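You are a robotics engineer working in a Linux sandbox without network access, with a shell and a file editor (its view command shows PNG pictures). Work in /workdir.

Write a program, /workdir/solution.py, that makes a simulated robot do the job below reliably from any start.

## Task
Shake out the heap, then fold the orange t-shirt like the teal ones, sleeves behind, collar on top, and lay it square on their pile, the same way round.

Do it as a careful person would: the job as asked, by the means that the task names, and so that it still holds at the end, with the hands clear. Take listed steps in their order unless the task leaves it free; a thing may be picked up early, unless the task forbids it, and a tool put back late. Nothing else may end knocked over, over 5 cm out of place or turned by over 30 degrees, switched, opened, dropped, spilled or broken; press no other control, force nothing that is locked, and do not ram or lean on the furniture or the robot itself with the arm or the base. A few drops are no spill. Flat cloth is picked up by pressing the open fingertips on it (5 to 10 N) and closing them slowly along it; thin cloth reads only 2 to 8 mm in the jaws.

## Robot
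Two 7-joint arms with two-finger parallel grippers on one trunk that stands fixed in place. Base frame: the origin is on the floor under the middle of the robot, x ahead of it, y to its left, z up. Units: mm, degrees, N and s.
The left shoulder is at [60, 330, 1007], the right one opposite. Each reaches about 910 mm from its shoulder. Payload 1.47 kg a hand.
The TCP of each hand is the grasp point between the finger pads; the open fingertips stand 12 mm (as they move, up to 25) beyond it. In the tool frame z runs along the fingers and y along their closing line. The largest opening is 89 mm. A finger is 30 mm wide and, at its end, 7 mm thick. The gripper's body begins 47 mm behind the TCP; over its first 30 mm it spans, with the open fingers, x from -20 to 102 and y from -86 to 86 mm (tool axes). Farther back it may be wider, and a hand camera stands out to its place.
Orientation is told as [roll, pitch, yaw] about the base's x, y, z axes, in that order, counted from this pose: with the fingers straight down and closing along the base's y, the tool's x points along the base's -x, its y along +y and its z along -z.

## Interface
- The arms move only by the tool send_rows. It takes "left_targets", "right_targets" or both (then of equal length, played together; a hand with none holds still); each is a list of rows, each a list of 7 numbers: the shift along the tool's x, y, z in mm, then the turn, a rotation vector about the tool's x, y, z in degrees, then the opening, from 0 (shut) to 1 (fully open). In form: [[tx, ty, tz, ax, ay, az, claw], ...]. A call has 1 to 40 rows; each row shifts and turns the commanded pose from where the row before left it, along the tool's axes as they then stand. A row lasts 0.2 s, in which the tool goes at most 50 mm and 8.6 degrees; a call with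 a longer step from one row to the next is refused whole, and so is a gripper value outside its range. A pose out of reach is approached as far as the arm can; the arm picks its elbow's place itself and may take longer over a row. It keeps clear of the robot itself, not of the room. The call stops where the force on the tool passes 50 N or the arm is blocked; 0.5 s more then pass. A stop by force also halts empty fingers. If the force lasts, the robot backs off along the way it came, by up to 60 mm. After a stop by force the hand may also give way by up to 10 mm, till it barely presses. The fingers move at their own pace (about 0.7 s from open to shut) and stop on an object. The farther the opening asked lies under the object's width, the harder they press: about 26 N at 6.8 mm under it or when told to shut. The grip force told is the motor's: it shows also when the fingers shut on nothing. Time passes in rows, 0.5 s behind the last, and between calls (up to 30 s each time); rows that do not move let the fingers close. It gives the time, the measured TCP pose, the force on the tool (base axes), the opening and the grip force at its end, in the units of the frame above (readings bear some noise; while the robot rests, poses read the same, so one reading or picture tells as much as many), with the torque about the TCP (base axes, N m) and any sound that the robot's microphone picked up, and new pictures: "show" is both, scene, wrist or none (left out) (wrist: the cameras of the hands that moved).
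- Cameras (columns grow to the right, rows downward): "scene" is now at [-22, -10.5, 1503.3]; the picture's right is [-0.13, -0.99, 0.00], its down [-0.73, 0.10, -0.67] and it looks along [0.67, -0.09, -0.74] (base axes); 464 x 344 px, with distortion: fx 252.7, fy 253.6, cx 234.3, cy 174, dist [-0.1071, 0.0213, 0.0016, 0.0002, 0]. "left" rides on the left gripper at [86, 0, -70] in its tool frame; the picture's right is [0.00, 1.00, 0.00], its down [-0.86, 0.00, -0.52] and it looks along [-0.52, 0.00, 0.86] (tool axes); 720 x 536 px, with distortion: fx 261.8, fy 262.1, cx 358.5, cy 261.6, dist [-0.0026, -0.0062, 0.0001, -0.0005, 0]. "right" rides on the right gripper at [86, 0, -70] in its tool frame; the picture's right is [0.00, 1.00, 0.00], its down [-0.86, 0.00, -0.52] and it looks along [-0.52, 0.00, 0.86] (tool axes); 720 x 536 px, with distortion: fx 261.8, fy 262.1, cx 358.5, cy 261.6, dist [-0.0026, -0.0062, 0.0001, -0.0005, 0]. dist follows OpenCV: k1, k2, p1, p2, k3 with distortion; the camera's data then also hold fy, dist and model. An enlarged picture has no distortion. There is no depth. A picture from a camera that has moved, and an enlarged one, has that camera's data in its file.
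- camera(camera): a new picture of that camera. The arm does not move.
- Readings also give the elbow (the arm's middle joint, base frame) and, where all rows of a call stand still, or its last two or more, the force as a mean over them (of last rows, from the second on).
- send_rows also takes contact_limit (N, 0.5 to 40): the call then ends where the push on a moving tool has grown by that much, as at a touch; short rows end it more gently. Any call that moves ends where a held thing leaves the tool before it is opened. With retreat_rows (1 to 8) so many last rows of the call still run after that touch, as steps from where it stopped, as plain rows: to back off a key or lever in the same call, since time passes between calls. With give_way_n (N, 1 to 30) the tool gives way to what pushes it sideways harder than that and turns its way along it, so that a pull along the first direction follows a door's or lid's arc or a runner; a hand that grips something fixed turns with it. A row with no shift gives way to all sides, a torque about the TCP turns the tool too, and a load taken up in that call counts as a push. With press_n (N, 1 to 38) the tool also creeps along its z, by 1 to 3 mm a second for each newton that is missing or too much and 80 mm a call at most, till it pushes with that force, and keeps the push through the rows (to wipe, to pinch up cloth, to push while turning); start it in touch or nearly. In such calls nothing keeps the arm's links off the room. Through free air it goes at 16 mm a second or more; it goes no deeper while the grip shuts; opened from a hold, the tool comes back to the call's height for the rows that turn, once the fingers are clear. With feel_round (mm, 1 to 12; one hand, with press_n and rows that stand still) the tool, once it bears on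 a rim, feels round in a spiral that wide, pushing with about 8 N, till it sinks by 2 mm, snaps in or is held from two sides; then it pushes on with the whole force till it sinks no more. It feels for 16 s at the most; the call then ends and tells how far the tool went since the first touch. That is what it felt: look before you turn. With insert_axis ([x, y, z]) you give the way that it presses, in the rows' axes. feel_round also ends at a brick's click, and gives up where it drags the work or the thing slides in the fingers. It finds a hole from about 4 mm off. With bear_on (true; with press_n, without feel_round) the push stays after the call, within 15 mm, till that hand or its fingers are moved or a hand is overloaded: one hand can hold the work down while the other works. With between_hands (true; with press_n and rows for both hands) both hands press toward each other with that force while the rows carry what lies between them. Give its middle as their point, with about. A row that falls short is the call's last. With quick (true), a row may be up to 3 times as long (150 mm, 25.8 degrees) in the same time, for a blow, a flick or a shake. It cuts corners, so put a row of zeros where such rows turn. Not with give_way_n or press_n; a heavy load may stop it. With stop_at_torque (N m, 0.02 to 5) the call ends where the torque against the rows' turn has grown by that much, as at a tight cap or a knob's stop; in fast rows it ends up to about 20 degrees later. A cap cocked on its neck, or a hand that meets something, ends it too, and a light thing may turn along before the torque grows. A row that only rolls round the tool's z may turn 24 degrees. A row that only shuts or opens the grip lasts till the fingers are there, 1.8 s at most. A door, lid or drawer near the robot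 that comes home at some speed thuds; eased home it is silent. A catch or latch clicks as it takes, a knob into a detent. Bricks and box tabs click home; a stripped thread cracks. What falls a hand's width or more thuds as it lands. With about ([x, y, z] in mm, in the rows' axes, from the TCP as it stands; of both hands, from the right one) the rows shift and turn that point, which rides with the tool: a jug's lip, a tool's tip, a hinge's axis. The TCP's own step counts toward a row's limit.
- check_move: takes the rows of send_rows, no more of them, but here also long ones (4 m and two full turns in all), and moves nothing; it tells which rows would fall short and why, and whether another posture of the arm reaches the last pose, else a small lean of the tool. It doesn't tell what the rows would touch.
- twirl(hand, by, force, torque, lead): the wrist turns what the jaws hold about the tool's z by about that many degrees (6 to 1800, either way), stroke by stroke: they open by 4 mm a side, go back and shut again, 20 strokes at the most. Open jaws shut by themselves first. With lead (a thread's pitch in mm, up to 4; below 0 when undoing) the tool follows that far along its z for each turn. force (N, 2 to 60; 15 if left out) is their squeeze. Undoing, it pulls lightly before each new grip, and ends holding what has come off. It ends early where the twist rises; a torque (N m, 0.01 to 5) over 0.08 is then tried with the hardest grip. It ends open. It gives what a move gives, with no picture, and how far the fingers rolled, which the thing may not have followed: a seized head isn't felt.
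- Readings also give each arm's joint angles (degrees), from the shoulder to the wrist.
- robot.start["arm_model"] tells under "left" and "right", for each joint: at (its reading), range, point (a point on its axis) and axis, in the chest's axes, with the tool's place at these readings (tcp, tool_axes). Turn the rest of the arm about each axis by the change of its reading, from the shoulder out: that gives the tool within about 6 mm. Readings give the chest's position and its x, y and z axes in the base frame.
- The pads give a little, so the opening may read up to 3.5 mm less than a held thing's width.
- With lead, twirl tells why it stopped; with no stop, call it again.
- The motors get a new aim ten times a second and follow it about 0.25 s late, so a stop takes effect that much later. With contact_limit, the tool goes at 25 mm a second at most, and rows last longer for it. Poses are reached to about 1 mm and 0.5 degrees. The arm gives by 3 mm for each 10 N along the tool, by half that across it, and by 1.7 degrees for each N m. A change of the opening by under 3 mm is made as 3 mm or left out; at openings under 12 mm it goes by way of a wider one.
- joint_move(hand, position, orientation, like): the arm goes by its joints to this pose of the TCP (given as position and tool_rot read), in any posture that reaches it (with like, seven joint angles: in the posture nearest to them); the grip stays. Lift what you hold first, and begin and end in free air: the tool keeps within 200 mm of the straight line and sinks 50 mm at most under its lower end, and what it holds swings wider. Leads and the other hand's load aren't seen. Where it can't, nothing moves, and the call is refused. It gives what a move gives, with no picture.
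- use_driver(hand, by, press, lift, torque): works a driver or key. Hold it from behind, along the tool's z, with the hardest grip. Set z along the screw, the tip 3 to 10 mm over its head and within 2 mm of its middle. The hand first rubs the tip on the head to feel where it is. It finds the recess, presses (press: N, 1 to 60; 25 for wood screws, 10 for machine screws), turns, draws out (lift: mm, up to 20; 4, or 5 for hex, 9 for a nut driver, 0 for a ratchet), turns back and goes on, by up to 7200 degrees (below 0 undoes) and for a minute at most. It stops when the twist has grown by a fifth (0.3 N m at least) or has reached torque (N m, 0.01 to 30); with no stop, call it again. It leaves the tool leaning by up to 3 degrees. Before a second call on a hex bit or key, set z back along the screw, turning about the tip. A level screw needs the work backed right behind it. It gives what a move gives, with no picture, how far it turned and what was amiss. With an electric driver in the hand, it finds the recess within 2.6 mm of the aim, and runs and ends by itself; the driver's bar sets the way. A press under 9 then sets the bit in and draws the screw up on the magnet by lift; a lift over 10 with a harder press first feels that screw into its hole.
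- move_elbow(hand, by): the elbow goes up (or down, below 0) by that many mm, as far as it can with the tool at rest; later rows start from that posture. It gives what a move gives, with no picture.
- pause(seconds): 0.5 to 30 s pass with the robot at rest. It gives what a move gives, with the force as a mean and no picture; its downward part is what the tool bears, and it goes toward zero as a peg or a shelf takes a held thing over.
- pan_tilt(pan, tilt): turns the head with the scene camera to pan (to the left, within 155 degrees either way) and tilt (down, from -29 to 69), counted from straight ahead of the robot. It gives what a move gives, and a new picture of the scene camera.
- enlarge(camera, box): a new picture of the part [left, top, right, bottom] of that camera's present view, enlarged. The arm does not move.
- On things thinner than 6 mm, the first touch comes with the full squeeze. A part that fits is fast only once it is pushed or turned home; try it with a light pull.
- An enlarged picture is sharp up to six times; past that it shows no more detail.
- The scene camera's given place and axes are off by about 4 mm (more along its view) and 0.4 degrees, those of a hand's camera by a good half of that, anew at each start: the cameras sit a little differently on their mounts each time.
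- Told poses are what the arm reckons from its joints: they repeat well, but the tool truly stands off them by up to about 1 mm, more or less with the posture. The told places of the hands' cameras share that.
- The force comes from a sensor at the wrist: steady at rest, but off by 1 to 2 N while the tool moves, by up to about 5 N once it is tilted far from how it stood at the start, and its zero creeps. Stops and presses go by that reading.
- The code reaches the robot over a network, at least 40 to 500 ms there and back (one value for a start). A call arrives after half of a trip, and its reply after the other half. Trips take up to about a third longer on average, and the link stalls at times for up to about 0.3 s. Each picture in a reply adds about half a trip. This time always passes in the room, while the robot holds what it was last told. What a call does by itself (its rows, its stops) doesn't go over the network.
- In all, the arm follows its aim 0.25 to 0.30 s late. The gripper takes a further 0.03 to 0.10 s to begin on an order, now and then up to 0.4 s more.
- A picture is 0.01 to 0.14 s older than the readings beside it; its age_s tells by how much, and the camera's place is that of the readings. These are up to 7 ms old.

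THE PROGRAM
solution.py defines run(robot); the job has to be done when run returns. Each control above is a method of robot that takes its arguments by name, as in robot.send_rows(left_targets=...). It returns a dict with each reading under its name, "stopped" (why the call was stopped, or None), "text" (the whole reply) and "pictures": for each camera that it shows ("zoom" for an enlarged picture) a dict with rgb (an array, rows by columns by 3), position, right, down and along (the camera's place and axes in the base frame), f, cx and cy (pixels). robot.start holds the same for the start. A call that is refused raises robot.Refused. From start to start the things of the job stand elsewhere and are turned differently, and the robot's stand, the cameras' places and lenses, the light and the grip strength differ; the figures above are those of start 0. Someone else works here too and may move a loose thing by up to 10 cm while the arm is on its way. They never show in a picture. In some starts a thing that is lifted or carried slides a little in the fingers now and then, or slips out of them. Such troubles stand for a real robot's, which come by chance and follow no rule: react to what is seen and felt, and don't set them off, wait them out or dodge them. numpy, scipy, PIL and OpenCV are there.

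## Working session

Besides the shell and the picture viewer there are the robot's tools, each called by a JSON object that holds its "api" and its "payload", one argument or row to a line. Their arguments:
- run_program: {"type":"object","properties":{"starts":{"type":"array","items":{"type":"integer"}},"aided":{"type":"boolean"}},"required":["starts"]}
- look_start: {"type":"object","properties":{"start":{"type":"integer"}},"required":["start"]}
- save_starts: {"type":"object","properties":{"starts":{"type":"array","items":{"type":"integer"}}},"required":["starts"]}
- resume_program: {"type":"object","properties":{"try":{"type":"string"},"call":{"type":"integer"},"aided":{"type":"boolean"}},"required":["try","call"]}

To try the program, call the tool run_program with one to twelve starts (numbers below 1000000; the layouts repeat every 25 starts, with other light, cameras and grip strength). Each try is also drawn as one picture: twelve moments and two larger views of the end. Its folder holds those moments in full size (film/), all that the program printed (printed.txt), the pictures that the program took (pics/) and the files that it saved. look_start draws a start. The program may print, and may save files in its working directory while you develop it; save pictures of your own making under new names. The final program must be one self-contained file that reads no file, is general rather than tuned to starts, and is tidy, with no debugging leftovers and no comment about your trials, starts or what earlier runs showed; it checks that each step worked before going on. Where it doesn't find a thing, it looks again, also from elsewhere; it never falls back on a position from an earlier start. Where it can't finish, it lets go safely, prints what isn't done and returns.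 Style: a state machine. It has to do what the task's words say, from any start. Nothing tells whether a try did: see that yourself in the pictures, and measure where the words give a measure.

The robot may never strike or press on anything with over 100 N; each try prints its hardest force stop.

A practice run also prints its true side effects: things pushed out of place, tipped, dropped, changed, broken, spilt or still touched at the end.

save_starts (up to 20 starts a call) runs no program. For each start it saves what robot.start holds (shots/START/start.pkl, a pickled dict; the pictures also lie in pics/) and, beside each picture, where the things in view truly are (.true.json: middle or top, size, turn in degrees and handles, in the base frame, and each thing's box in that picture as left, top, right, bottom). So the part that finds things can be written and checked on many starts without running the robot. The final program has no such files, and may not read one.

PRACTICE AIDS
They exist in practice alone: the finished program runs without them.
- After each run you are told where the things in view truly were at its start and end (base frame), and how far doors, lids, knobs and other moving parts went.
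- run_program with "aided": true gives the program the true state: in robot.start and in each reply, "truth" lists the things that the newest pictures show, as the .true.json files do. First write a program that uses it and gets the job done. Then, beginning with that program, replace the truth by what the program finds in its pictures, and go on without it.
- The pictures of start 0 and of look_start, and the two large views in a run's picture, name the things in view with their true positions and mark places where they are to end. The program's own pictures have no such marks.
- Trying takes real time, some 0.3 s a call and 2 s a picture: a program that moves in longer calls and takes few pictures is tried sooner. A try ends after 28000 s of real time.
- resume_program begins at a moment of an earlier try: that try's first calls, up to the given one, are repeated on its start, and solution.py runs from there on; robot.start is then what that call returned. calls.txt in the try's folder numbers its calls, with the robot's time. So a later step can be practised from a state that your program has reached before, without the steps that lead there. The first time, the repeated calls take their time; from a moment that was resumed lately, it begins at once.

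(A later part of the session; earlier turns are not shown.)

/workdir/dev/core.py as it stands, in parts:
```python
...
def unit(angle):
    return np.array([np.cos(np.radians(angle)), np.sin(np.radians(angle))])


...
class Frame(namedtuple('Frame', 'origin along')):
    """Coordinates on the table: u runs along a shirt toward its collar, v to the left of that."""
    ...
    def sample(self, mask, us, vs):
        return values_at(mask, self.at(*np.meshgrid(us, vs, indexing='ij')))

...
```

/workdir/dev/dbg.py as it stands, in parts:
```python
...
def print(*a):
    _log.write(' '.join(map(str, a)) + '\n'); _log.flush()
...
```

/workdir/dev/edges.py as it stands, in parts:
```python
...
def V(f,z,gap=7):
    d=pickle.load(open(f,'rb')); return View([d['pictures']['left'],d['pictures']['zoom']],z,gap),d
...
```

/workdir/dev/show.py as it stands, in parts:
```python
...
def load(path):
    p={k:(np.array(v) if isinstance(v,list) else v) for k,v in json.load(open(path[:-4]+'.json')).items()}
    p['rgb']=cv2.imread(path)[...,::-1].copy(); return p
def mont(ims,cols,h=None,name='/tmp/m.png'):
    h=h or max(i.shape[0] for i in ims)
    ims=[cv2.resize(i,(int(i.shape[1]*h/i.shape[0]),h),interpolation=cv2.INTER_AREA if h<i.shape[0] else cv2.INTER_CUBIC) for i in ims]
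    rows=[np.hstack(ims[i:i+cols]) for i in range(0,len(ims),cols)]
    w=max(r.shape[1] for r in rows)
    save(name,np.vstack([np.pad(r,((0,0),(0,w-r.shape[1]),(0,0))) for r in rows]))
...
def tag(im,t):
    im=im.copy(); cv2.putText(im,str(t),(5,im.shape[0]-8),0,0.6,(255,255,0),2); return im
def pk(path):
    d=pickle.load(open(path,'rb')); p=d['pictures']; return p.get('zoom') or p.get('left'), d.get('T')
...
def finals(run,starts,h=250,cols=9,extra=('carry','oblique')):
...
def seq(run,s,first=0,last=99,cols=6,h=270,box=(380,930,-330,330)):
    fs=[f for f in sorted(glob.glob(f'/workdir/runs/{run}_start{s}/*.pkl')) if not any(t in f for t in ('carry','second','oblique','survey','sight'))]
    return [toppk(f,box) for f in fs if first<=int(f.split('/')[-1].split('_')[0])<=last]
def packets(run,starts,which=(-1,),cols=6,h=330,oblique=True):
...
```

```bash
cd /workdir/dev; cat build.sh; cat dbg.py; cat v23.py; cat ed.py; cat show.py; cat /tmp/b.sh; ls; ls ../runs | tail -20; ls ..
```

```text
#!/bin/sh
cd /workdir; cat dev/core.py dev/fs.py dev/$1.py dev/dbg.py > solution.py; python3 -m py_compile solution.py && echo built


# ---- dev wrapper
import builtins, pickle, time, sys
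_log = open('log.txt', 'w'); _t0 = time.time(); D = dict(T=None, P=None, n=0, clock=0)
def print(*a):
    _log.write(' '.join(map(str, a)) + '\n'); _log.flush()
def _note(l):
    for t in l.get('truth', []) or []:
        if 'orange' in t['name']: D['T'] = t; D['fresh'] = True
        if 'teal' in t['name'] and t['centre'][2] > 765: D['P'] = t
        if 'basket' in t['name']:
            if 'B' in D and np.hypot(*np.subtract(t['centre'], D['B'])[:2]) > 4: print('BASKET', D['B'], t['centre'])
            if 'B' not in D or np.hypot(*np.subtract(t['centre'], D['B'])[:2]) > 4: D['B'] = t['centre']
def _keep(tag, pics):
    D['n'] += 1; pickle.dump(dict(pictures=pics, T=D['T'], P=D['P']), open('%02d_%s.pkl' % (D['n'], tag), 'wb'))
class Proxy:
    def __init__(s, r): s.r = r; s.start = r.start; s.Refused = r.Refused; _note(r.start); s.k = 0
    def __getattr__(s, name):
        def call(**k):
            fs = []; f = sys._getframe(1)
            while f and len(fs) < 4: fs.append(f.f_code.co_name); f = f.f_back
            if name == 'send_rows' and D.get('trace') and fs[1] == 'tuck' and len(k['left_targets']) > 12:
                n = len(k['left_targets']); cuts = [0] + list(range(8, n, 2)) + [n]
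                for a, b in zip(cuts, cuts[1:]):
                    l = s.r.send_rows(left_targets=k['left_targets'][a:b], right_targets=k['right_targets'][a:b], show='scene'); _note(l)
                    h = min(SIDE, key=lambda h: l[h + '_position'][0]); print('TRACE', h, np.int_(l[h + '_position'] + 25 * (Rotation.from_euler('xyz', l[h + '_tool_rot'], degrees=True).as_matrix() @ [0, 0, -1.])).tolist(), np.int_(D['T']['own_corners']).tolist())
                return l
            if name == 'send_rows' and D.get('slips'):
                for sl in D['slips']:
                    where, hands, share = sl[:3]; rows = k.get(hands[0] + '_targets')
                    if '<'.join(fs).startswith('move<' + where) and rows and rows[0][6] == 0 and len(rows) > 4 and (len(sl) < 4 or sl[3] in k):
                        D['slips'].remove(sl); n = int(len(rows) * share); print('INJECT', sl)
                        for h in SIDE:
                            if h + '_targets' in k: k[h + '_targets'] = k[h + '_targets'][:n] + [[0] * 6 + [c if h in hands else 0] for c in (.35, .35, .35, .35, 0, 0, 0, 0)]
                        break
            D['fresh'] = False; l = getattr(s.r, name)(**k); _note(l); s.k += 1; D['clock'] = l.get('clock', D['clock'])
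            if name in ('enlarge', 'camera'): return l
            print('#%d %s t=%.1f w=%.0f' % (s.k, '<'.join(x for x in fs if x not in ('move', 'run', 'inner')), l['clock'], time.time() - _t0), ' | '.join(
                '%s %s op%.1f F%s e%.0f' % (h[0], np.int_(np.round(l[h + '_position'] + 25 * (Rotation.from_euler('xyz', l[h + '_tool_rot'], degrees=True).as_matrix() @ [0, 0, -1.]))).tolist(), l[h + '_opening'], l[h + '_ft_force'], l[h + '_elbow'][1]) + ' q%s' % np.int_(l[h + '_joint angles']).tolist() for h in SIDE))
            extra = [t for t in l['text'].split('\n') if t and not any(t.startswith(x) for x in ('clock', 'left_', 'right_', 'chest', 'head', 'left joints', 'right joints', 'stops so'))]
            extra = [t for t in extra if 'as much as was asked' not in t]
            if extra: print('  !!', extra)
            if D['fresh'] and 'own_corners' in D['T']: print('     T', np.int_(D['T']['own_corners']).tolist(), D['T']['neck'], D['T']['lies_open'], D['T']['top_z'])
            return l
        return call
def _wrap(name, fmt=lambda r: r):
    f = globals()[name]
    def inner(*a, **k):
        r = f(*a, **k); print('  ', name, fmt(r)); return r
    globals()[name] = inner
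np.set_printoptions(precision=2, suppress=True, legacy='1.25' if np.__version__ >= '2' else False)
for _n in ('surface_height', 'find_pile', 'find_hem', 'find_front', 'find_ends', 'find_hanging'): _wrap(_n)
_wrap('find_overhangs', lambda r: [np.int_(e[np.linspace(0, len(e) - 1, min(5, len(e))).astype(int)]).tolist() for e in r])
def _final(tag):
    fr = Frame(np.array(D['P']['centre'][:2]), unit(D['P']['yaw'] + 90)); T = D['T']
    uv = lambda q: (int((np.array(q[:2]) - fr.origin) @ fr.along), int((np.array(q[:2]) - fr.origin) @ across(fr.along)))
    cs = sorted(map(uv, T['corners'])); cs = sorted(cs[:2], key=lambda q: q[1]) + sorted(cs[2:], key=lambda q: q[1])
    print(tag, *cs, 'w', cs[1][1] - cs[0][1], cs[3][1] - cs[2][1], 'neck', uv(T['neck']), 'own', *map(uv, T['own_corners']), 'top', T['top_z'], 'pile', D['P']['centre'][:2], D['P']['yaw'])
class DevJob(Job):
    last = 'survey'
    def pictures_from(s, xy, height):
        p = Job.pictures_from(s, xy, height); who = sys._getframe(2).f_code.co_name
        _keep({'look': s.last, 'inspect': 'final'}.get(who, who), dict(left=p[0], zoom=p[1]))
        if who == 'inspect' and xy[1] > s.pile.frame.origin[1]:
            c = project(s.robot.start['pictures']['scene'], np.array([[[*s.pile.frame.origin, 790.]]])); u, v = int(c[0][0, 0]), int(c[1][0, 0])
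            _keep('oblique', dict(zoom=s.robot.enlarge(camera='scene', box=[u - 60, v - 45, u + 60, v + 45])['pictures']['zoom'])); _final('FINAL')
            if D.get('fail_first'): globals().update(MOST_OVERHANG=-50 if s.tries['stack'] == 1 else 17)
        if who == 'sight_pile' and D['P']: print('PILE', D['P']['centre'], D['P']['yaw'])
        return p
    def lay_on_pile(s):
        l = s.robot.camera(camera='scene'); c = project(l['pictures']['scene'], ((s.arms.tip('left') + s.arms.tip('right')) / 2 - (0, 0, 120))[None, None]); u, v = int(c[0][0, 0]), int(c[1][0, 0])
        _keep('carry', dict(zoom=s.robot.enlarge(camera='scene', box=[u - 70, v - 52, u + 70, v + 52])['pictures']['zoom'])); print('   CARRY', D['T'] and D['T']['own_corners'])
        return Job.lay_on_pile(s)
    def nudge_needed(s):
        r = Job.nudge_needed(s); fr, l, w = s.pile; print('NEED %.0f lacking %.0f' % (r, l / 2 - STACK_SHORT - s.farthest_over_pile(w / 2 - 24, s.pile_top + l))); return r
    def map_obstacles(s): Job.map_obstacles(s); print('   edge', s.edge, 'lane', s.lane, 'table', s.table, 'pile_top', s.pile_top, 'obst', points(s.obstacles).min(0, initial=999)[0], points(s.obstacles).max(0, initial=-999)[1], s.mishaps, s.hem_guess)
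    def still_there(s, picture, xy):
        view = View([picture], s.view.z); around = xy + np.mgrid[-45:46:3, -45:46:3].reshape(2, -1).T
        known = values_at((view.orange | view.wood) & (view.rgb.max(2) < 250), around) > 0.9; changed = abs(values_at(view.orange, around) - values_at(s.view.orange, around)) > 0.5
        print('   still', xy, round(known.mean(), 2), round(changed[known].mean(), 2) if known.any() else None)
        return Job.still_there(s, picture, xy) or D.get('trust')
    def choose_fold(s):
        if not s.tucks[1] + s.tucks[-1]: print('OFF %.0f' % ((points(s.view.print).mean(0) - s.front.origin) @ across(s.front.along)))
        lo, hi = s.front.sides(s.view.shirt, np.arange(-240., 150, 30)); print('   strip', np.int_(lo).tolist(), np.int_(hi).tolist()); return Job.choose_fold(s)
def _state(name):
    def inner(s):
        print('==', name, 'table', s.table)
        if name != 'look': s.last = name
        if D['clock'] > D['limit'] and name not in ('inspect', 'stack', 'pat'): print('dev time limit'); return None
        return getattr(Job, name)(s)
    inner.__name__ = name; setattr(DevJob, name, inner)
for _n in [n for n in MOST_TRIES.keys() | {'look', 'inspect', 'pat'} if hasattr(Job, n)]: _state(_n)
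def run(robot):
    k = FS.get((round(robot.start['pictures']['scene']['f'], 1), round(robot.start['left_position'][0], 1))); D['limit'] = LIMIT
    V = VARS.get(k, VARS.get('all', {})); print(k, {a: b for a, b in V.items() if a != 'TUCK_PATH'}); D.update({a: b for a, b in V.items() if a.islower()}); globals().update({a: b for a, b in V.items() if not a.islower()})
    D.setdefault('trust', TRUST)
    DevJob(Proxy(robot)).run()
_feel = Job.feel
def _dfeel(s, xy, z): r = _feel(s, xy, z); print('   felt %.1f seen %.1f' % (r, z)); return r
Job.feel = _dfeel
LIMIT = 560; TRUST = False
VARS = {'all': {}}
class Ed:
    def __init__(s,f='/workdir/dev/core.py'): s.f=f; s.s=open(f).read()
    def rep(s,a,b,n=1):
        assert s.s.count(a)==n,(a,s.s.count(a)); s.s=s.s.replace(a,b)
    def between(s,a,b,new):
        i=s.s.index(a); j=s.s.index(b,i); s.s=s.s[:i]+new+s.s[j:]
    def save(s): open(s.f,'w').write(s.s)
import sys,glob,json,pickle; sys.path.insert(0,'/workdir/dev')
from cam import *
def load(path):
    p={k:(np.array(v) if isinstance(v,list) else v) for k,v in json.load(open(path[:-4]+'.json')).items()}
    p['rgb']=cv2.imread(path)[...,::-1].copy(); return p
def mont(ims,cols,h=None,name='/tmp/m.png'):
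    h=h or max(i.shape[0] for i in ims)
    ims=[cv2.resize(i,(int(i.shape[1]*h/i.shape[0]),h),interpolation=cv2.INTER_AREA if h<i.shape[0] else cv2.INTER_CUBIC) for i in ims]
    rows=[np.hstack(ims[i:i+cols]) for i in range(0,len(ims),cols)]
    w=max(r.shape[1] for r in rows)
    save(name,np.vstack([np.pad(r,((0,0),(0,w-r.shape[1]),(0,0))) for r in rows]))
def top(path,z=743,box=(400,950,-350,350),s=1.0):
    p=load(path) if isinstance(path,str) else path
    return grid(ortho(p,z,*box,s),*box,s)
def tag(im,t):
    im=im.copy(); cv2.putText(im,str(t),(5,im.shape[0]-8),0,0.6,(255,255,0),2); return im
def pk(path):
    d=pickle.load(open(path,'rb')); p=d['pictures']; return p.get('zoom') or p.get('left'), d.get('T')
def toppk(path,box=(400,950,-300,300),s=1.0,z=743):
    p,T=pk(path); im=ortho(p,z,*box,s); gain=max(1,150/np.percentile(im.max(2),80)); im=cv2.convertScaleAbs(im,alpha=gain)
    if T:
        for q,c in zip(T['own_corners']+[T['neck']],[(0,255,0)]*2+[(0,255,255)]*2+[(255,0,255)]):
            cv2.circle(im,(int((box[3]-q[1])/s),int((box[1]-q[0])/s)),3,c,-1)
    for x in range(-(-box[0]//100)*100,box[1],100): cv2.putText(im,'-%d'%x,(0,int((box[1]-x)/s)+4),0,0.4,(255,255,255))
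    for y in range(-(-box[2]//100)*100,box[3],100): cv2.putText(im,'|%d'%y,(int((box[3]-y)/s)-1,10),0,0.4,(255,255,255))
    return tag(im,path.split('/')[-2][4:]+' '+path.split('/')[-1][:-4]+(' %.2f'%T['lies_open'] if T else ''))
def stages(run,starts,tags,h=300):
    ims=[]
    for s in starts:
        fs=sorted(glob.glob(f'/workdir/runs/{run}_start{s}/*.pkl')); fs=[f for f in fs if any(f[:-4].endswith(t) for t in tags)]
        row=[toppk(f,(450,850,180,520),1.0,800) if 'final' in f else toppk(f,(410,910,-230,230)) for f in fs]
        ims.append(np.hstack([cv2.resize(i,(int(i.shape[1]*h/i.shape[0]),h),interpolation=cv2.INTER_AREA) for i in row]))
    mont(ims,1,h)
def finals(run,starts,h=250,cols=9,extra=('carry','oblique')):
    ims=[]
    for s in starts:
        f=sorted(glob.glob(f'/workdir/runs/{run}_start{s}/*_final.pkl'))
        if not f: continue
        d=pickle.load(open(f[-1],'rb')); P=d['P']; box=(470,820,195,515); im=toppk(f[-1],box,1.0,797)
        if P:
            a=np.radians(P['yaw']+90); u=np.array([np.cos(a),np.sin(a)]); v=np.array([-u[1],u[0]])
            c=[np.array(P['centre'][:2])+i*114.5*u+j*94.5*v for i,j in ((1,1),(1,-1),(-1,-1),(-1,1))]
            cv2.polylines(im,[np.int32([(box[3]-q[1],box[1]-q[0]) for q in c])],True,(0,255,255),1)
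        ims.append(im)
        for t in extra:
            g=sorted(glob.glob(f'/workdir/runs/{run}_start{s}/*_{t}.pkl'))
            if g: r=pk(g[-1])[0]['rgb']; w=r.shape[1]; ims.append(np.ascontiguousarray(r[:,w//7:w-w//7]))
    mont(ims,cols,h)
def brief(run,starts):
    for s in starts:
        out=[]; n=0
        for l in open(f'/workdir/runs/{run}_start{s}/log.txt'):
            l=l.strip()
            if l.startswith('=='):
                if l.split()[1]!='look': out.append(l.split()[1])
            elif l.startswith('!!'):
                n+=1
                l=l[3:].replace('hand out of reach, approached as far as the arm can: ','').replace('the arm would meet the other arm','MEET')
                if n<4: out.append(l[:110])
            elif l[0] not in '#T' and not l.startswith(('find_','felt','still','strip','surface','edge','hardest','CARRY')) or l.startswith('The'): out.append('<'+l[:230]+'>')
        if n>3: out.append('(%d !!)'%n)
        print(' '.join(out))
def seq(run,s,first=0,last=99,cols=6,h=270,box=(380,930,-330,330)):
    fs=[f for f in sorted(glob.glob(f'/workdir/runs/{run}_start{s}/*.pkl')) if not any(t in f for t in ('carry','second','oblique','survey','sight'))]
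    return [toppk(f,box) for f in fs if first<=int(f.split('/')[-1].split('_')[0])<=last]
def packets(run,starts,which=(-1,),cols=6,h=330,oblique=True):
    ims=[]
    for s in starts:
        fs=sorted(glob.glob(f'/workdir/runs/{run}_start{s}/*.pkl')); idx=[i for i,f in enumerate(fs) if 'oblique' in f]
        for w in which:
            if not idx: continue
            i=idx[w]; d=pickle.load(open(fs[i-1],'rb')); P=d['P']; cx,cy=map(int,P['centre'][:2]); box=(cx-150,cx+150,cy-136,cy+136)
            a,b=toppk(fs[i-1],box,.8,794),toppk(fs[i-2],box,.8,794); m=a.shape[1]//2; im=a.copy(); im[:-30,m:]=b[:-30,m:]
            t=np.radians(P['yaw']+90); u=np.array([np.cos(t),np.sin(t)]); v=np.array([-u[1],u[0]])
            c=[np.array(P['centre'][:2])+i*114.5*u+j*94.5*v for i,j in ((1,1),(1,-1),(-1,-1),(-1,1))]
            cv2.polylines(im,[np.int32([((box[3]-q[1])/.8,(box[1]-q[0])/.8) for q in c])],True,(0,255,255),1); ims.append(im)
        if oblique and idx: r=pk(fs[idx[which[-1]]])[0]['rgb']; w=r.shape[1]; ims.append(np.ascontiguousarray(r[:,w//7:w-w//7]))
    mont(ims,cols,h)
cd /workdir/dev; r=$1; shift; python3 -c "
from show import *
import sys
brief('$r',sys.argv[1:])" "$@" | sed -E 's/<NEED[^>]*> ?//g; s/<PILE[^>]*> ?//g; s/<None \{\}> //; s/ own \([^t]*top/ top/g; s/ pile \[[^>]*>/>/g; s/The shirt lies folded on the pile, within/OK/; s/ of its edges.//; s/; the commanded pose is now the measured one//g; s/shake_out/sh/g' | cut -c1-${W:-900}
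build.sh
cam.py
core.py
core_011.py
core_013.py
core_015.py
core_016.py
core_017.py
core_018.py
core_019.py
core_020.py
core_021.py
core_027.py
core_028.py
dbg.py
e1.py
e2.py
e3.py
e4.py
e5.py
e6.py
ed.py
edges.py
fk.py
fs.py
hem.py
hem2.py
hmap.py
ik.py
lib0.py
lib1.py
lib2.py
lib3.py
mkfs.py
mock.py
mock2.py
show.py
v0.py
v10.py
v11.py
v12.py
v14.py
v16.py
v17.py
v18.py
v19.py
v20.py
v21.py
v22.py
v23.py
027_start154
027_start168
027_start169
027_start171
027_start77
027_start80
027_start81
027_start94
028_start110
028_start119
028_start123
028_start126
028_start128
028_start134
028_start137
028_start159
028_start168
028_start171
028_start77
028_start94
__pycache__
dev
pics
runs
shots
solution.py
start0
```

```bash
cd /workdir; W=2500 /tmp/b.sh 028 123 126 128 168; ls runs/028_start126 | head -40; cat dev/edges.py
```

```text
survey sh spread <OFF 12> tuck tuck stack inspect <FINAL (-104, -79) (-101, 82) (104, -101) (100, 63) w 161 164 neck (106, -26) top 832.0> <OK 19 mm>
survey sh sh sh sh sh sh sh sh sh sh spread <spread: the shirt does not hang from both hem corners> sh <sh: there is no room for the right hand> recover sh <sh: there is no room for the right hand> recover sh <sh: there is no room for the right hand> recover fetch ['right row 3 (row 3: the arm is stretched; short by 0.0 mm and 0.0 degrees)'] ['right row 1 (row 1: the arm is stretched; short by 0.0 mm and 0.0 degrees)'] <fetch: no cloth in the right hand> recover sh <dev time limit>
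survey sh spread <BASKET [828.0, -339.0, 780.0] [819.0, -336.0, 780.0]> <spread: no cloth in the right hand> recover <BASKET [819.0, -336.0, 780.0] [812.0, -336.0, 780.0]> spread spread sh <sh: there is no room for the right hand> recover sh <sh: there is no room for the right hand> recover sh <sh: there is no room for the right hand> recover fetch recover sh sh sh sh <sh: there is no room for the right hand> recover sh <sh: there is no room for the right hand> recover sh <sh: there is no room for the right hand> recover fetch ['right row 2 (row 2: the arm is stretched; short by 0.0 mm and 0.0 degrees)'] ['right row 2 (row 2: the arm is stretched; short by 1.0 mm and 0.0 degrees)'] recover sh sh sh sh sh <dev time limit>
survey sh sh sh sh spread <OFF 6> tuck tuck nudge sight_pile stack inspect <FINAL (-99, -84) (-104, 79) (111, -85) (105, 77) w 163 162 neck (109, -1) top 828.0> <OK 8 mm>
01_survey.pkl
02_survey.pkl
03_survey.pkl
04_shake_out.pkl
05_shake_out.pkl
06_shake_out.pkl
07_shake_out.pkl
08_shake_out.pkl
09_shake_out.pkl
10_shake_out.pkl
11_shake_out.pkl
12_shake_out.pkl
13_shake_out.pkl
14_spread.pkl
15_recover.pkl
16_recover.pkl
17_recover.pkl
18_fetch.pkl
19_recover.pkl
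calls.txt
film
film.png
log.txt
pics
printed.txt
solution.py
import sys,glob,pickle,re; sys.path.insert(0,'/workdir/dev')
exec(open('/workdir/dev/core.py').read()); np.set_printoptions(precision=0,suppress=True,linewidth=200)
def V(f,z,gap=7):
    d=pickle.load(open(f,'rb')); return View([d['pictures']['left'],d['pictures']['zoom']],z,gap),d
def report(run,starts):
    for s in starts:
        fs=sorted(glob.glob(f'/workdir/runs/{run}_start{s}/*.pkl'))
        for i,f in enumerate(fs):
            if not f.endswith('carry.pkl') or i+2>=len(fs) or 'final' not in fs[i+2]: continue
            g=[x for x in fs[:i] if x.endswith(('_tuck.pkl','sight_pile.pkl'))][-1]
            v,d=V(g,743); fr=find_front(v,unit(0),184); lo,hi=fr.sides(v.shirt,np.array([-240.,-140,-40,10,60,110,135]))
            (vl,d),(vr,_)=V(fs[i+1],794,35),V(fs[i+2],794,35); P=d['P']; pf=Frame(np.array(P['centre'][:2]),unit(P['yaw']+90))
            us=np.array([-90.,-50,0,40,70]); L=pf.sides(vl.shirt,us)[1]; R=pf.sides(vr.shirt,us)[0]
            n,fa=pf.ends(vr.shirt,np.array([-70.,-45,0,45,70]))
            print(s,'strip L',np.int_(hi),'R',np.int_(-lo),'| L',np.int_(L),'R',np.int_(-R),'near',np.int_(n[::2]),'far',np.int_(fa))
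if __name__=='__main__': report(sys.argv[1],sys.argv[2:])
```

```bash
cd /workdir/dev; python3 -c "
from show import *
packets('028',[123,168,94,77,171,119],cols=6,h=300)"; cp /tmp/m.png /tmp/m1.png; python3 -c "
from show import *
mont(seq('028',126,3,19),6,270)"
```

```text
(no output)
```

View /tmp/m1.png

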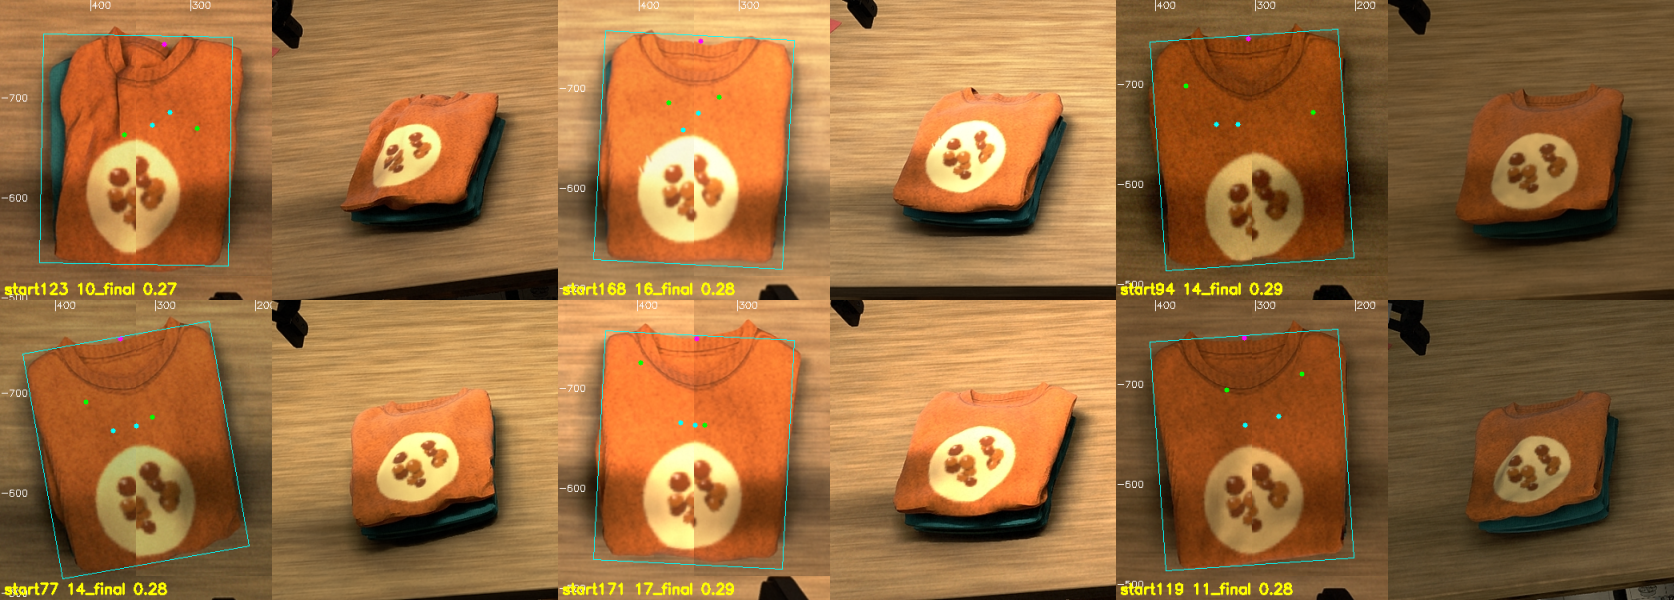

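View /tmp/m.png

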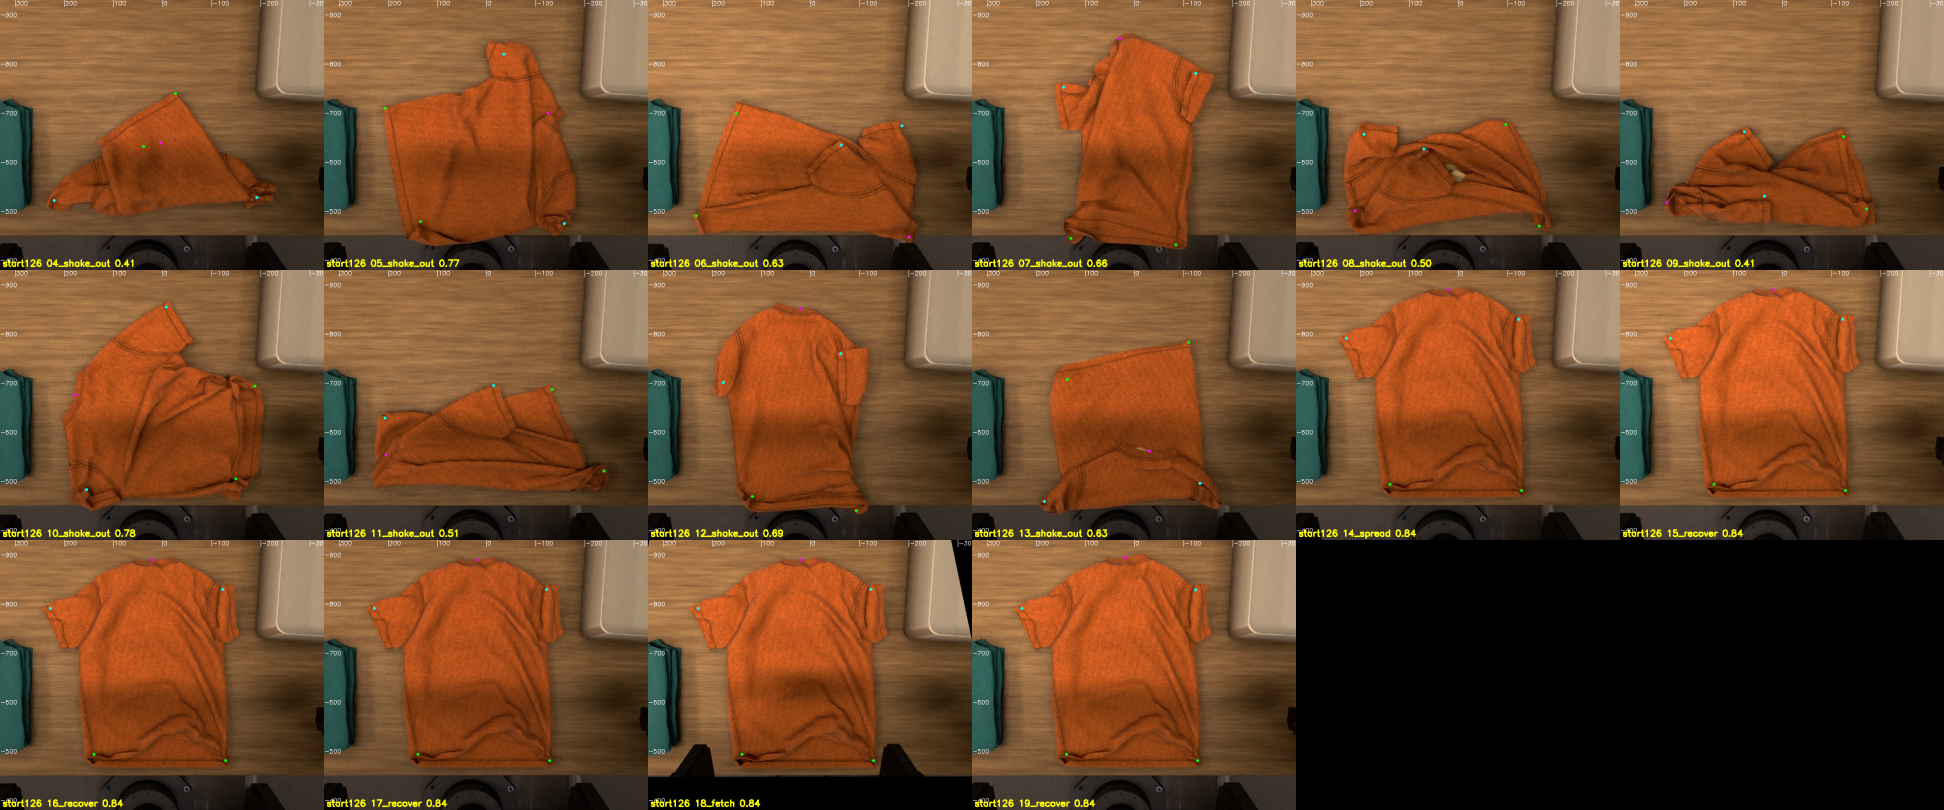

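```bash
cd /workdir/dev; python3 -c "
from show import *
ims=seq('028',123,4,8,box=(400,930,-260,260)); f=glob.glob('/workdir/runs/028_start123/*carry.pkl')[0]; ims.append(pk(f)[0]['rgb'])
mont(ims,3,500)"; grep -n -A12 '== stack' ../runs/028_start123/log.txt | cut -c1-220; grep -E 'find_hanging|find_hem|^==|find_ends' ../runs/028_start126/log.txt | cut -c1-200 | head -70
```

```text
186:== stack table 739.3000380771678
187-#79 take<stack t=180.8 w=668 l [633, 61, 837] op53.1 F[0.2, -0.2, -0.5] e248 q[24, 33, -2, 89, 14, 52, 107] | r [640, -32, 837] op52.1 F[0.4, 0.1, 0.5] e-234 q[26, 38, -4, 81, 15, 57, 101]
188-     T [[441, 25, 747], [455, -31, 742], [764, -10, 743], [773, 67, 741]] [858.0, 33.0, 742.0] 0.47 776.0
189-   still [632.72  60.66] 0.95 0.06
190-   still [639.62 -32.1 ] 0.86 0.13
191-#80 pinch<take<stack t=183.4 w=676 l [632, 62, 750] op53.1 F[0.5, -0.3, 0.3] e238 q[23, 41, -1, 92, 16, 42, 105] | r [640, -33, 751] op52.1 F[0.2, -0.1, 0.5] e-224 q[26, 45, -3, 84, 17, 47, 98]
192-     T [[441, 24, 746], [455, -31, 742], [764, -10, 743], [773, 67, 741]] [858.0, 33.0, 742.0] 0.47 776.0
193-#81 press<pinch<take<stack t=184.6 w=684 l [633, 61, 742] op53.1 F[-0.3, 0.3, 2.9] e236 q[23, 42, -1, 92, 16, 41, 104] | r [641, -31, 745] op52.5 F[-0.1, -0.8, 4.3] e-222 q[26, 46, -3, 84, 17, 46, 98]
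194-     T [[441, 24, 747], [456, -31, 742], [764, -10, 743], [773, 67, 741]] [858.0, 33.0, 742.0] 0.47 776.0
195-#82 press<pinch<take<stack t=185.8 w=692 l [634, 60, 741] op53.5 F[-1.5, 1.0, 6.8] e236 q[23, 42, -1, 91, 16, 41, 105] | r [641, -31, 744] op52.8 F[-0.9, -1.5, 7.1] e-222 q[26, 46, -3, 83, 17, 46, 98]
196-     T [[442, 24, 747], [456, -31, 742], [764, -10, 742], [773, 67, 741]] [858.0, 33.0, 742.0] 0.47 776.0
197-#83 pinch<take<stack t=189.9 w=724 l [641, 59, 744] op3.6 F[-1.8, 0.0, 8.4] e236 q[23, 43, -1, 90, 16, 42, 104] | r [649, -29, 747] op6.9 F[-2.2, -0.7, 9.3] e-221 q[26, 47, -3, 81, 17, 48, 98]
198-     T [[470, 28, 750], [486, -32, 742], [754, -11, 741], [764, 65, 741]] [848.0, 28.0, 742.0] 0.42 779.0
== survey table 766.5999999999999
== look table 739.9000761542776
== shake_out table 739.9000761542776
   find_ends [array([584.59,  40.62]), array([ 696.54, -138.97])]
   find_hanging Hanging(depth=126.0, middle=-40.50322580645161, print_seen=False)
== look table 739.9000761542776
== shake_out table 739.9000761542776
   find_ends [array([ 534.76, -212.89]), array([723.47, -22.41])]
   find_hanging Hanging(depth=400.0, middle=15.478680505057183, print_seen=False)
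== look table 739.9000761542776
== shake_out table 739.9000761542776
   find_ends [array([ 699.11, -141.33]), array([701.21, 194.53])]
   find_hanging Hanging(depth=278.0, middle=-1.2881731550565119, print_seen=False)
== look table 739.9000761542776
   find_hem Hem(corners=[array([705.14, 149.9 ]), array([467.69, 223.46])], inward=array([-0.26, -0.96]))
== shake_out table 739.9000761542776
   find_ends [array([472.  , 214.93]), array([705.69, 140.03])]
   find_hanging Hanging(depth=388.0, middle=-1.7637085379802193, print_seen=True)
== look table 739.9000761542776
== shake_out table 739.9000761542776
   find_ends [array([458.41, -94.52]), array([845.4 ,   8.11])]
   find_hanging Hanging(depth=264.0, middle=-9.88746298124383, print_seen=False)
== look table 739.9000761542776
   find_hem Hem(corners=[array([ 474.2 , -186.25]), array([ 664.61, -111.96])], inward=array([-0.33,  0.94]))
== shake_out table 739.9000761542776
   find_ends [array([479.52, 208.44]), array([671.83, -85.48])]
   find_hanging Hanging(depth=230.0, middle=-98.31454580670153, print_seen=False)
== look table 739.9000761542776
   find_hem None
== shake_out table 739.9000761542776
   find_ends [array([ 486.07, -172.74]), array([653.97,  76.33])]
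   find_hanging Hanging(depth=424.0, middle=7.642977291841884, print_seen=True)
== look table 739.9000761542776
   find_hem Hem(corners=[array([451.42, 127.93]), array([ 471.38, -136.63])], inward=array([1.  , 0.07]))
== shake_out table 739.9000761542776
   find_ends [array([625.12, 187.61]), array([ 676.76, -187.21])]
   find_hanging Hanging(depth=242.0, middle=20.96577787108965, print_seen=False)
== look table 739.9000761542776
   find_hem None
== shake_out table 739.9000761542776
   find_ends [array([ 499.48, -228.63]), array([ 678.95, -119.34])]
   find_hanging Hanging(depth=416.0, middle=3.40266140956136, print_seen=True)
== look table 739.9000761542776
   find_hem None
== shake_out table 739.9000761542776
   find_ends [array([ 757.08, -105.36]), array([741.6 , 177.35])]
   find_hanging Hanging(depth=358.0, middle=14.98795601326584, print_seen=False)
== look table 739.9000761542776
   find_hem Hem(corners=[array([776.91, -99.21]), array([728.4 , 143.18])], inward=array([-0.98, -0.2 ]))
== spread table 739.9000761542776
   find_hanging Hanging(depth=420.0, middle=-5.012211792581792, print_seen=True)
== look table 739.9000761542776
== shake_out table 739.9000761542776
   find_ends [array([ 822.47, -133.21]), array([786.16, 225.19])]
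== recover table 739.9000761542776
== look table 739.9000761542776
== shake_out table 739.9000761542776
   find_ends [array([ 823.39, -133.42]), array([786.13, 225.2 ])]
== recover table 739.9000761542776
== look table 739.9000761542776
== shake_out table 739.9000761542776
   find_ends [array([ 822.87, -133.36]), array([786.35, 225.29])]
== recover table 739.9000761542776
== look table 739.9000761542776
== fetch table 739.9000761542776
== recover table 739.9000761542776
== look table 739.9000761542776
== shake_out table 739.9000761542776
   find_ends [array([ 483.2 , -121.44]), array([786.28, 225.4 ])]
   find_hanging Hanging(depth=216.0, middle=-9.54481881754609, print_seen=False)
```

View /tmp/m.png

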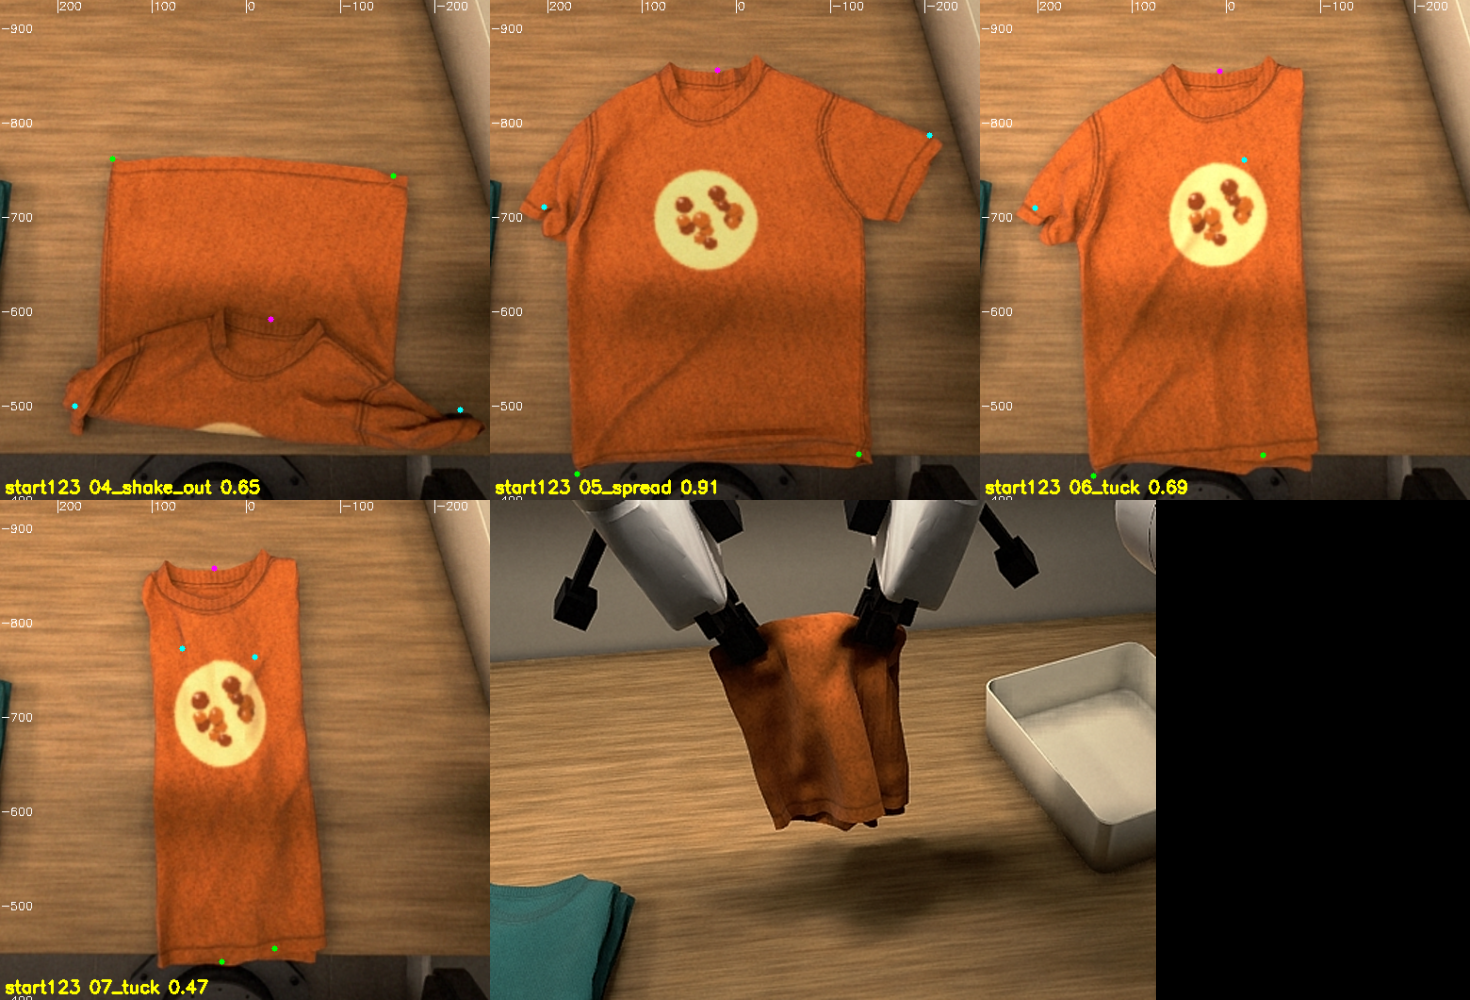

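```bash
cd /workdir/dev; cat > /tmp/smooth.py <<'EOF'
import sys; sys.path.insert(0,'/workdir/dev')
from edges import *
from show import mont, tag
from multiprocessing import Pool
def one(f):
    try:
        v,d=V(f,794,35)
    except Exception as e: return None
    P=d['P']
    if not P or not v.shirt.any(): return None
    pf=Frame(np.array(P['centre'][:2]),unit(P['yaw']+90))
    us,vs=np.arange(135.,-135,-1),np.arange(120.,-120,-1)
    im=np.dstack([pf.sample(v.rgb[...,c],us,vs) for c in range(3)])
    return f,np.uint8(im),pf.sample(v.shirt,us,vs)>.5,pf.sample(v.print,us,vs)>.5,d['T'],P
if __name__=='__main__':
    fs=[]
    for r in sorted(glob.glob('/workdir/runs/0[12]*_start*')):
        if int(r.split('/')[-1][:3])<15: continue
        a=sorted(glob.glob(r+'/*.pkl'))
        for i,f in enumerate(a):
            if 'oblique' in f and 'final' in a[i-1]: fs.append(a[i-1])
    with Pool(8) as p: out=[o for o in p.map(one,fs) if o]
    pickle.dump(out,open('/tmp/finals.pkl','wb')); print(len(out))
EOF
nproc; time python3 /tmp/smooth.py; python3 -c "
from show import *
o=pickle.load(open('/tmp/finals.pkl','rb'))
ims=[tag(x[1],x[0].split('/')[-2].replace('_start','/')) for x in o]
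mont(ims[:55],11,200,'/tmp/m1.png'); mont(ims[55:],11,200,'/tmp/m2.png')"
```

```text
2
90
real	0m38.186s
user	0m48.951s
sys	0m4.961s
```

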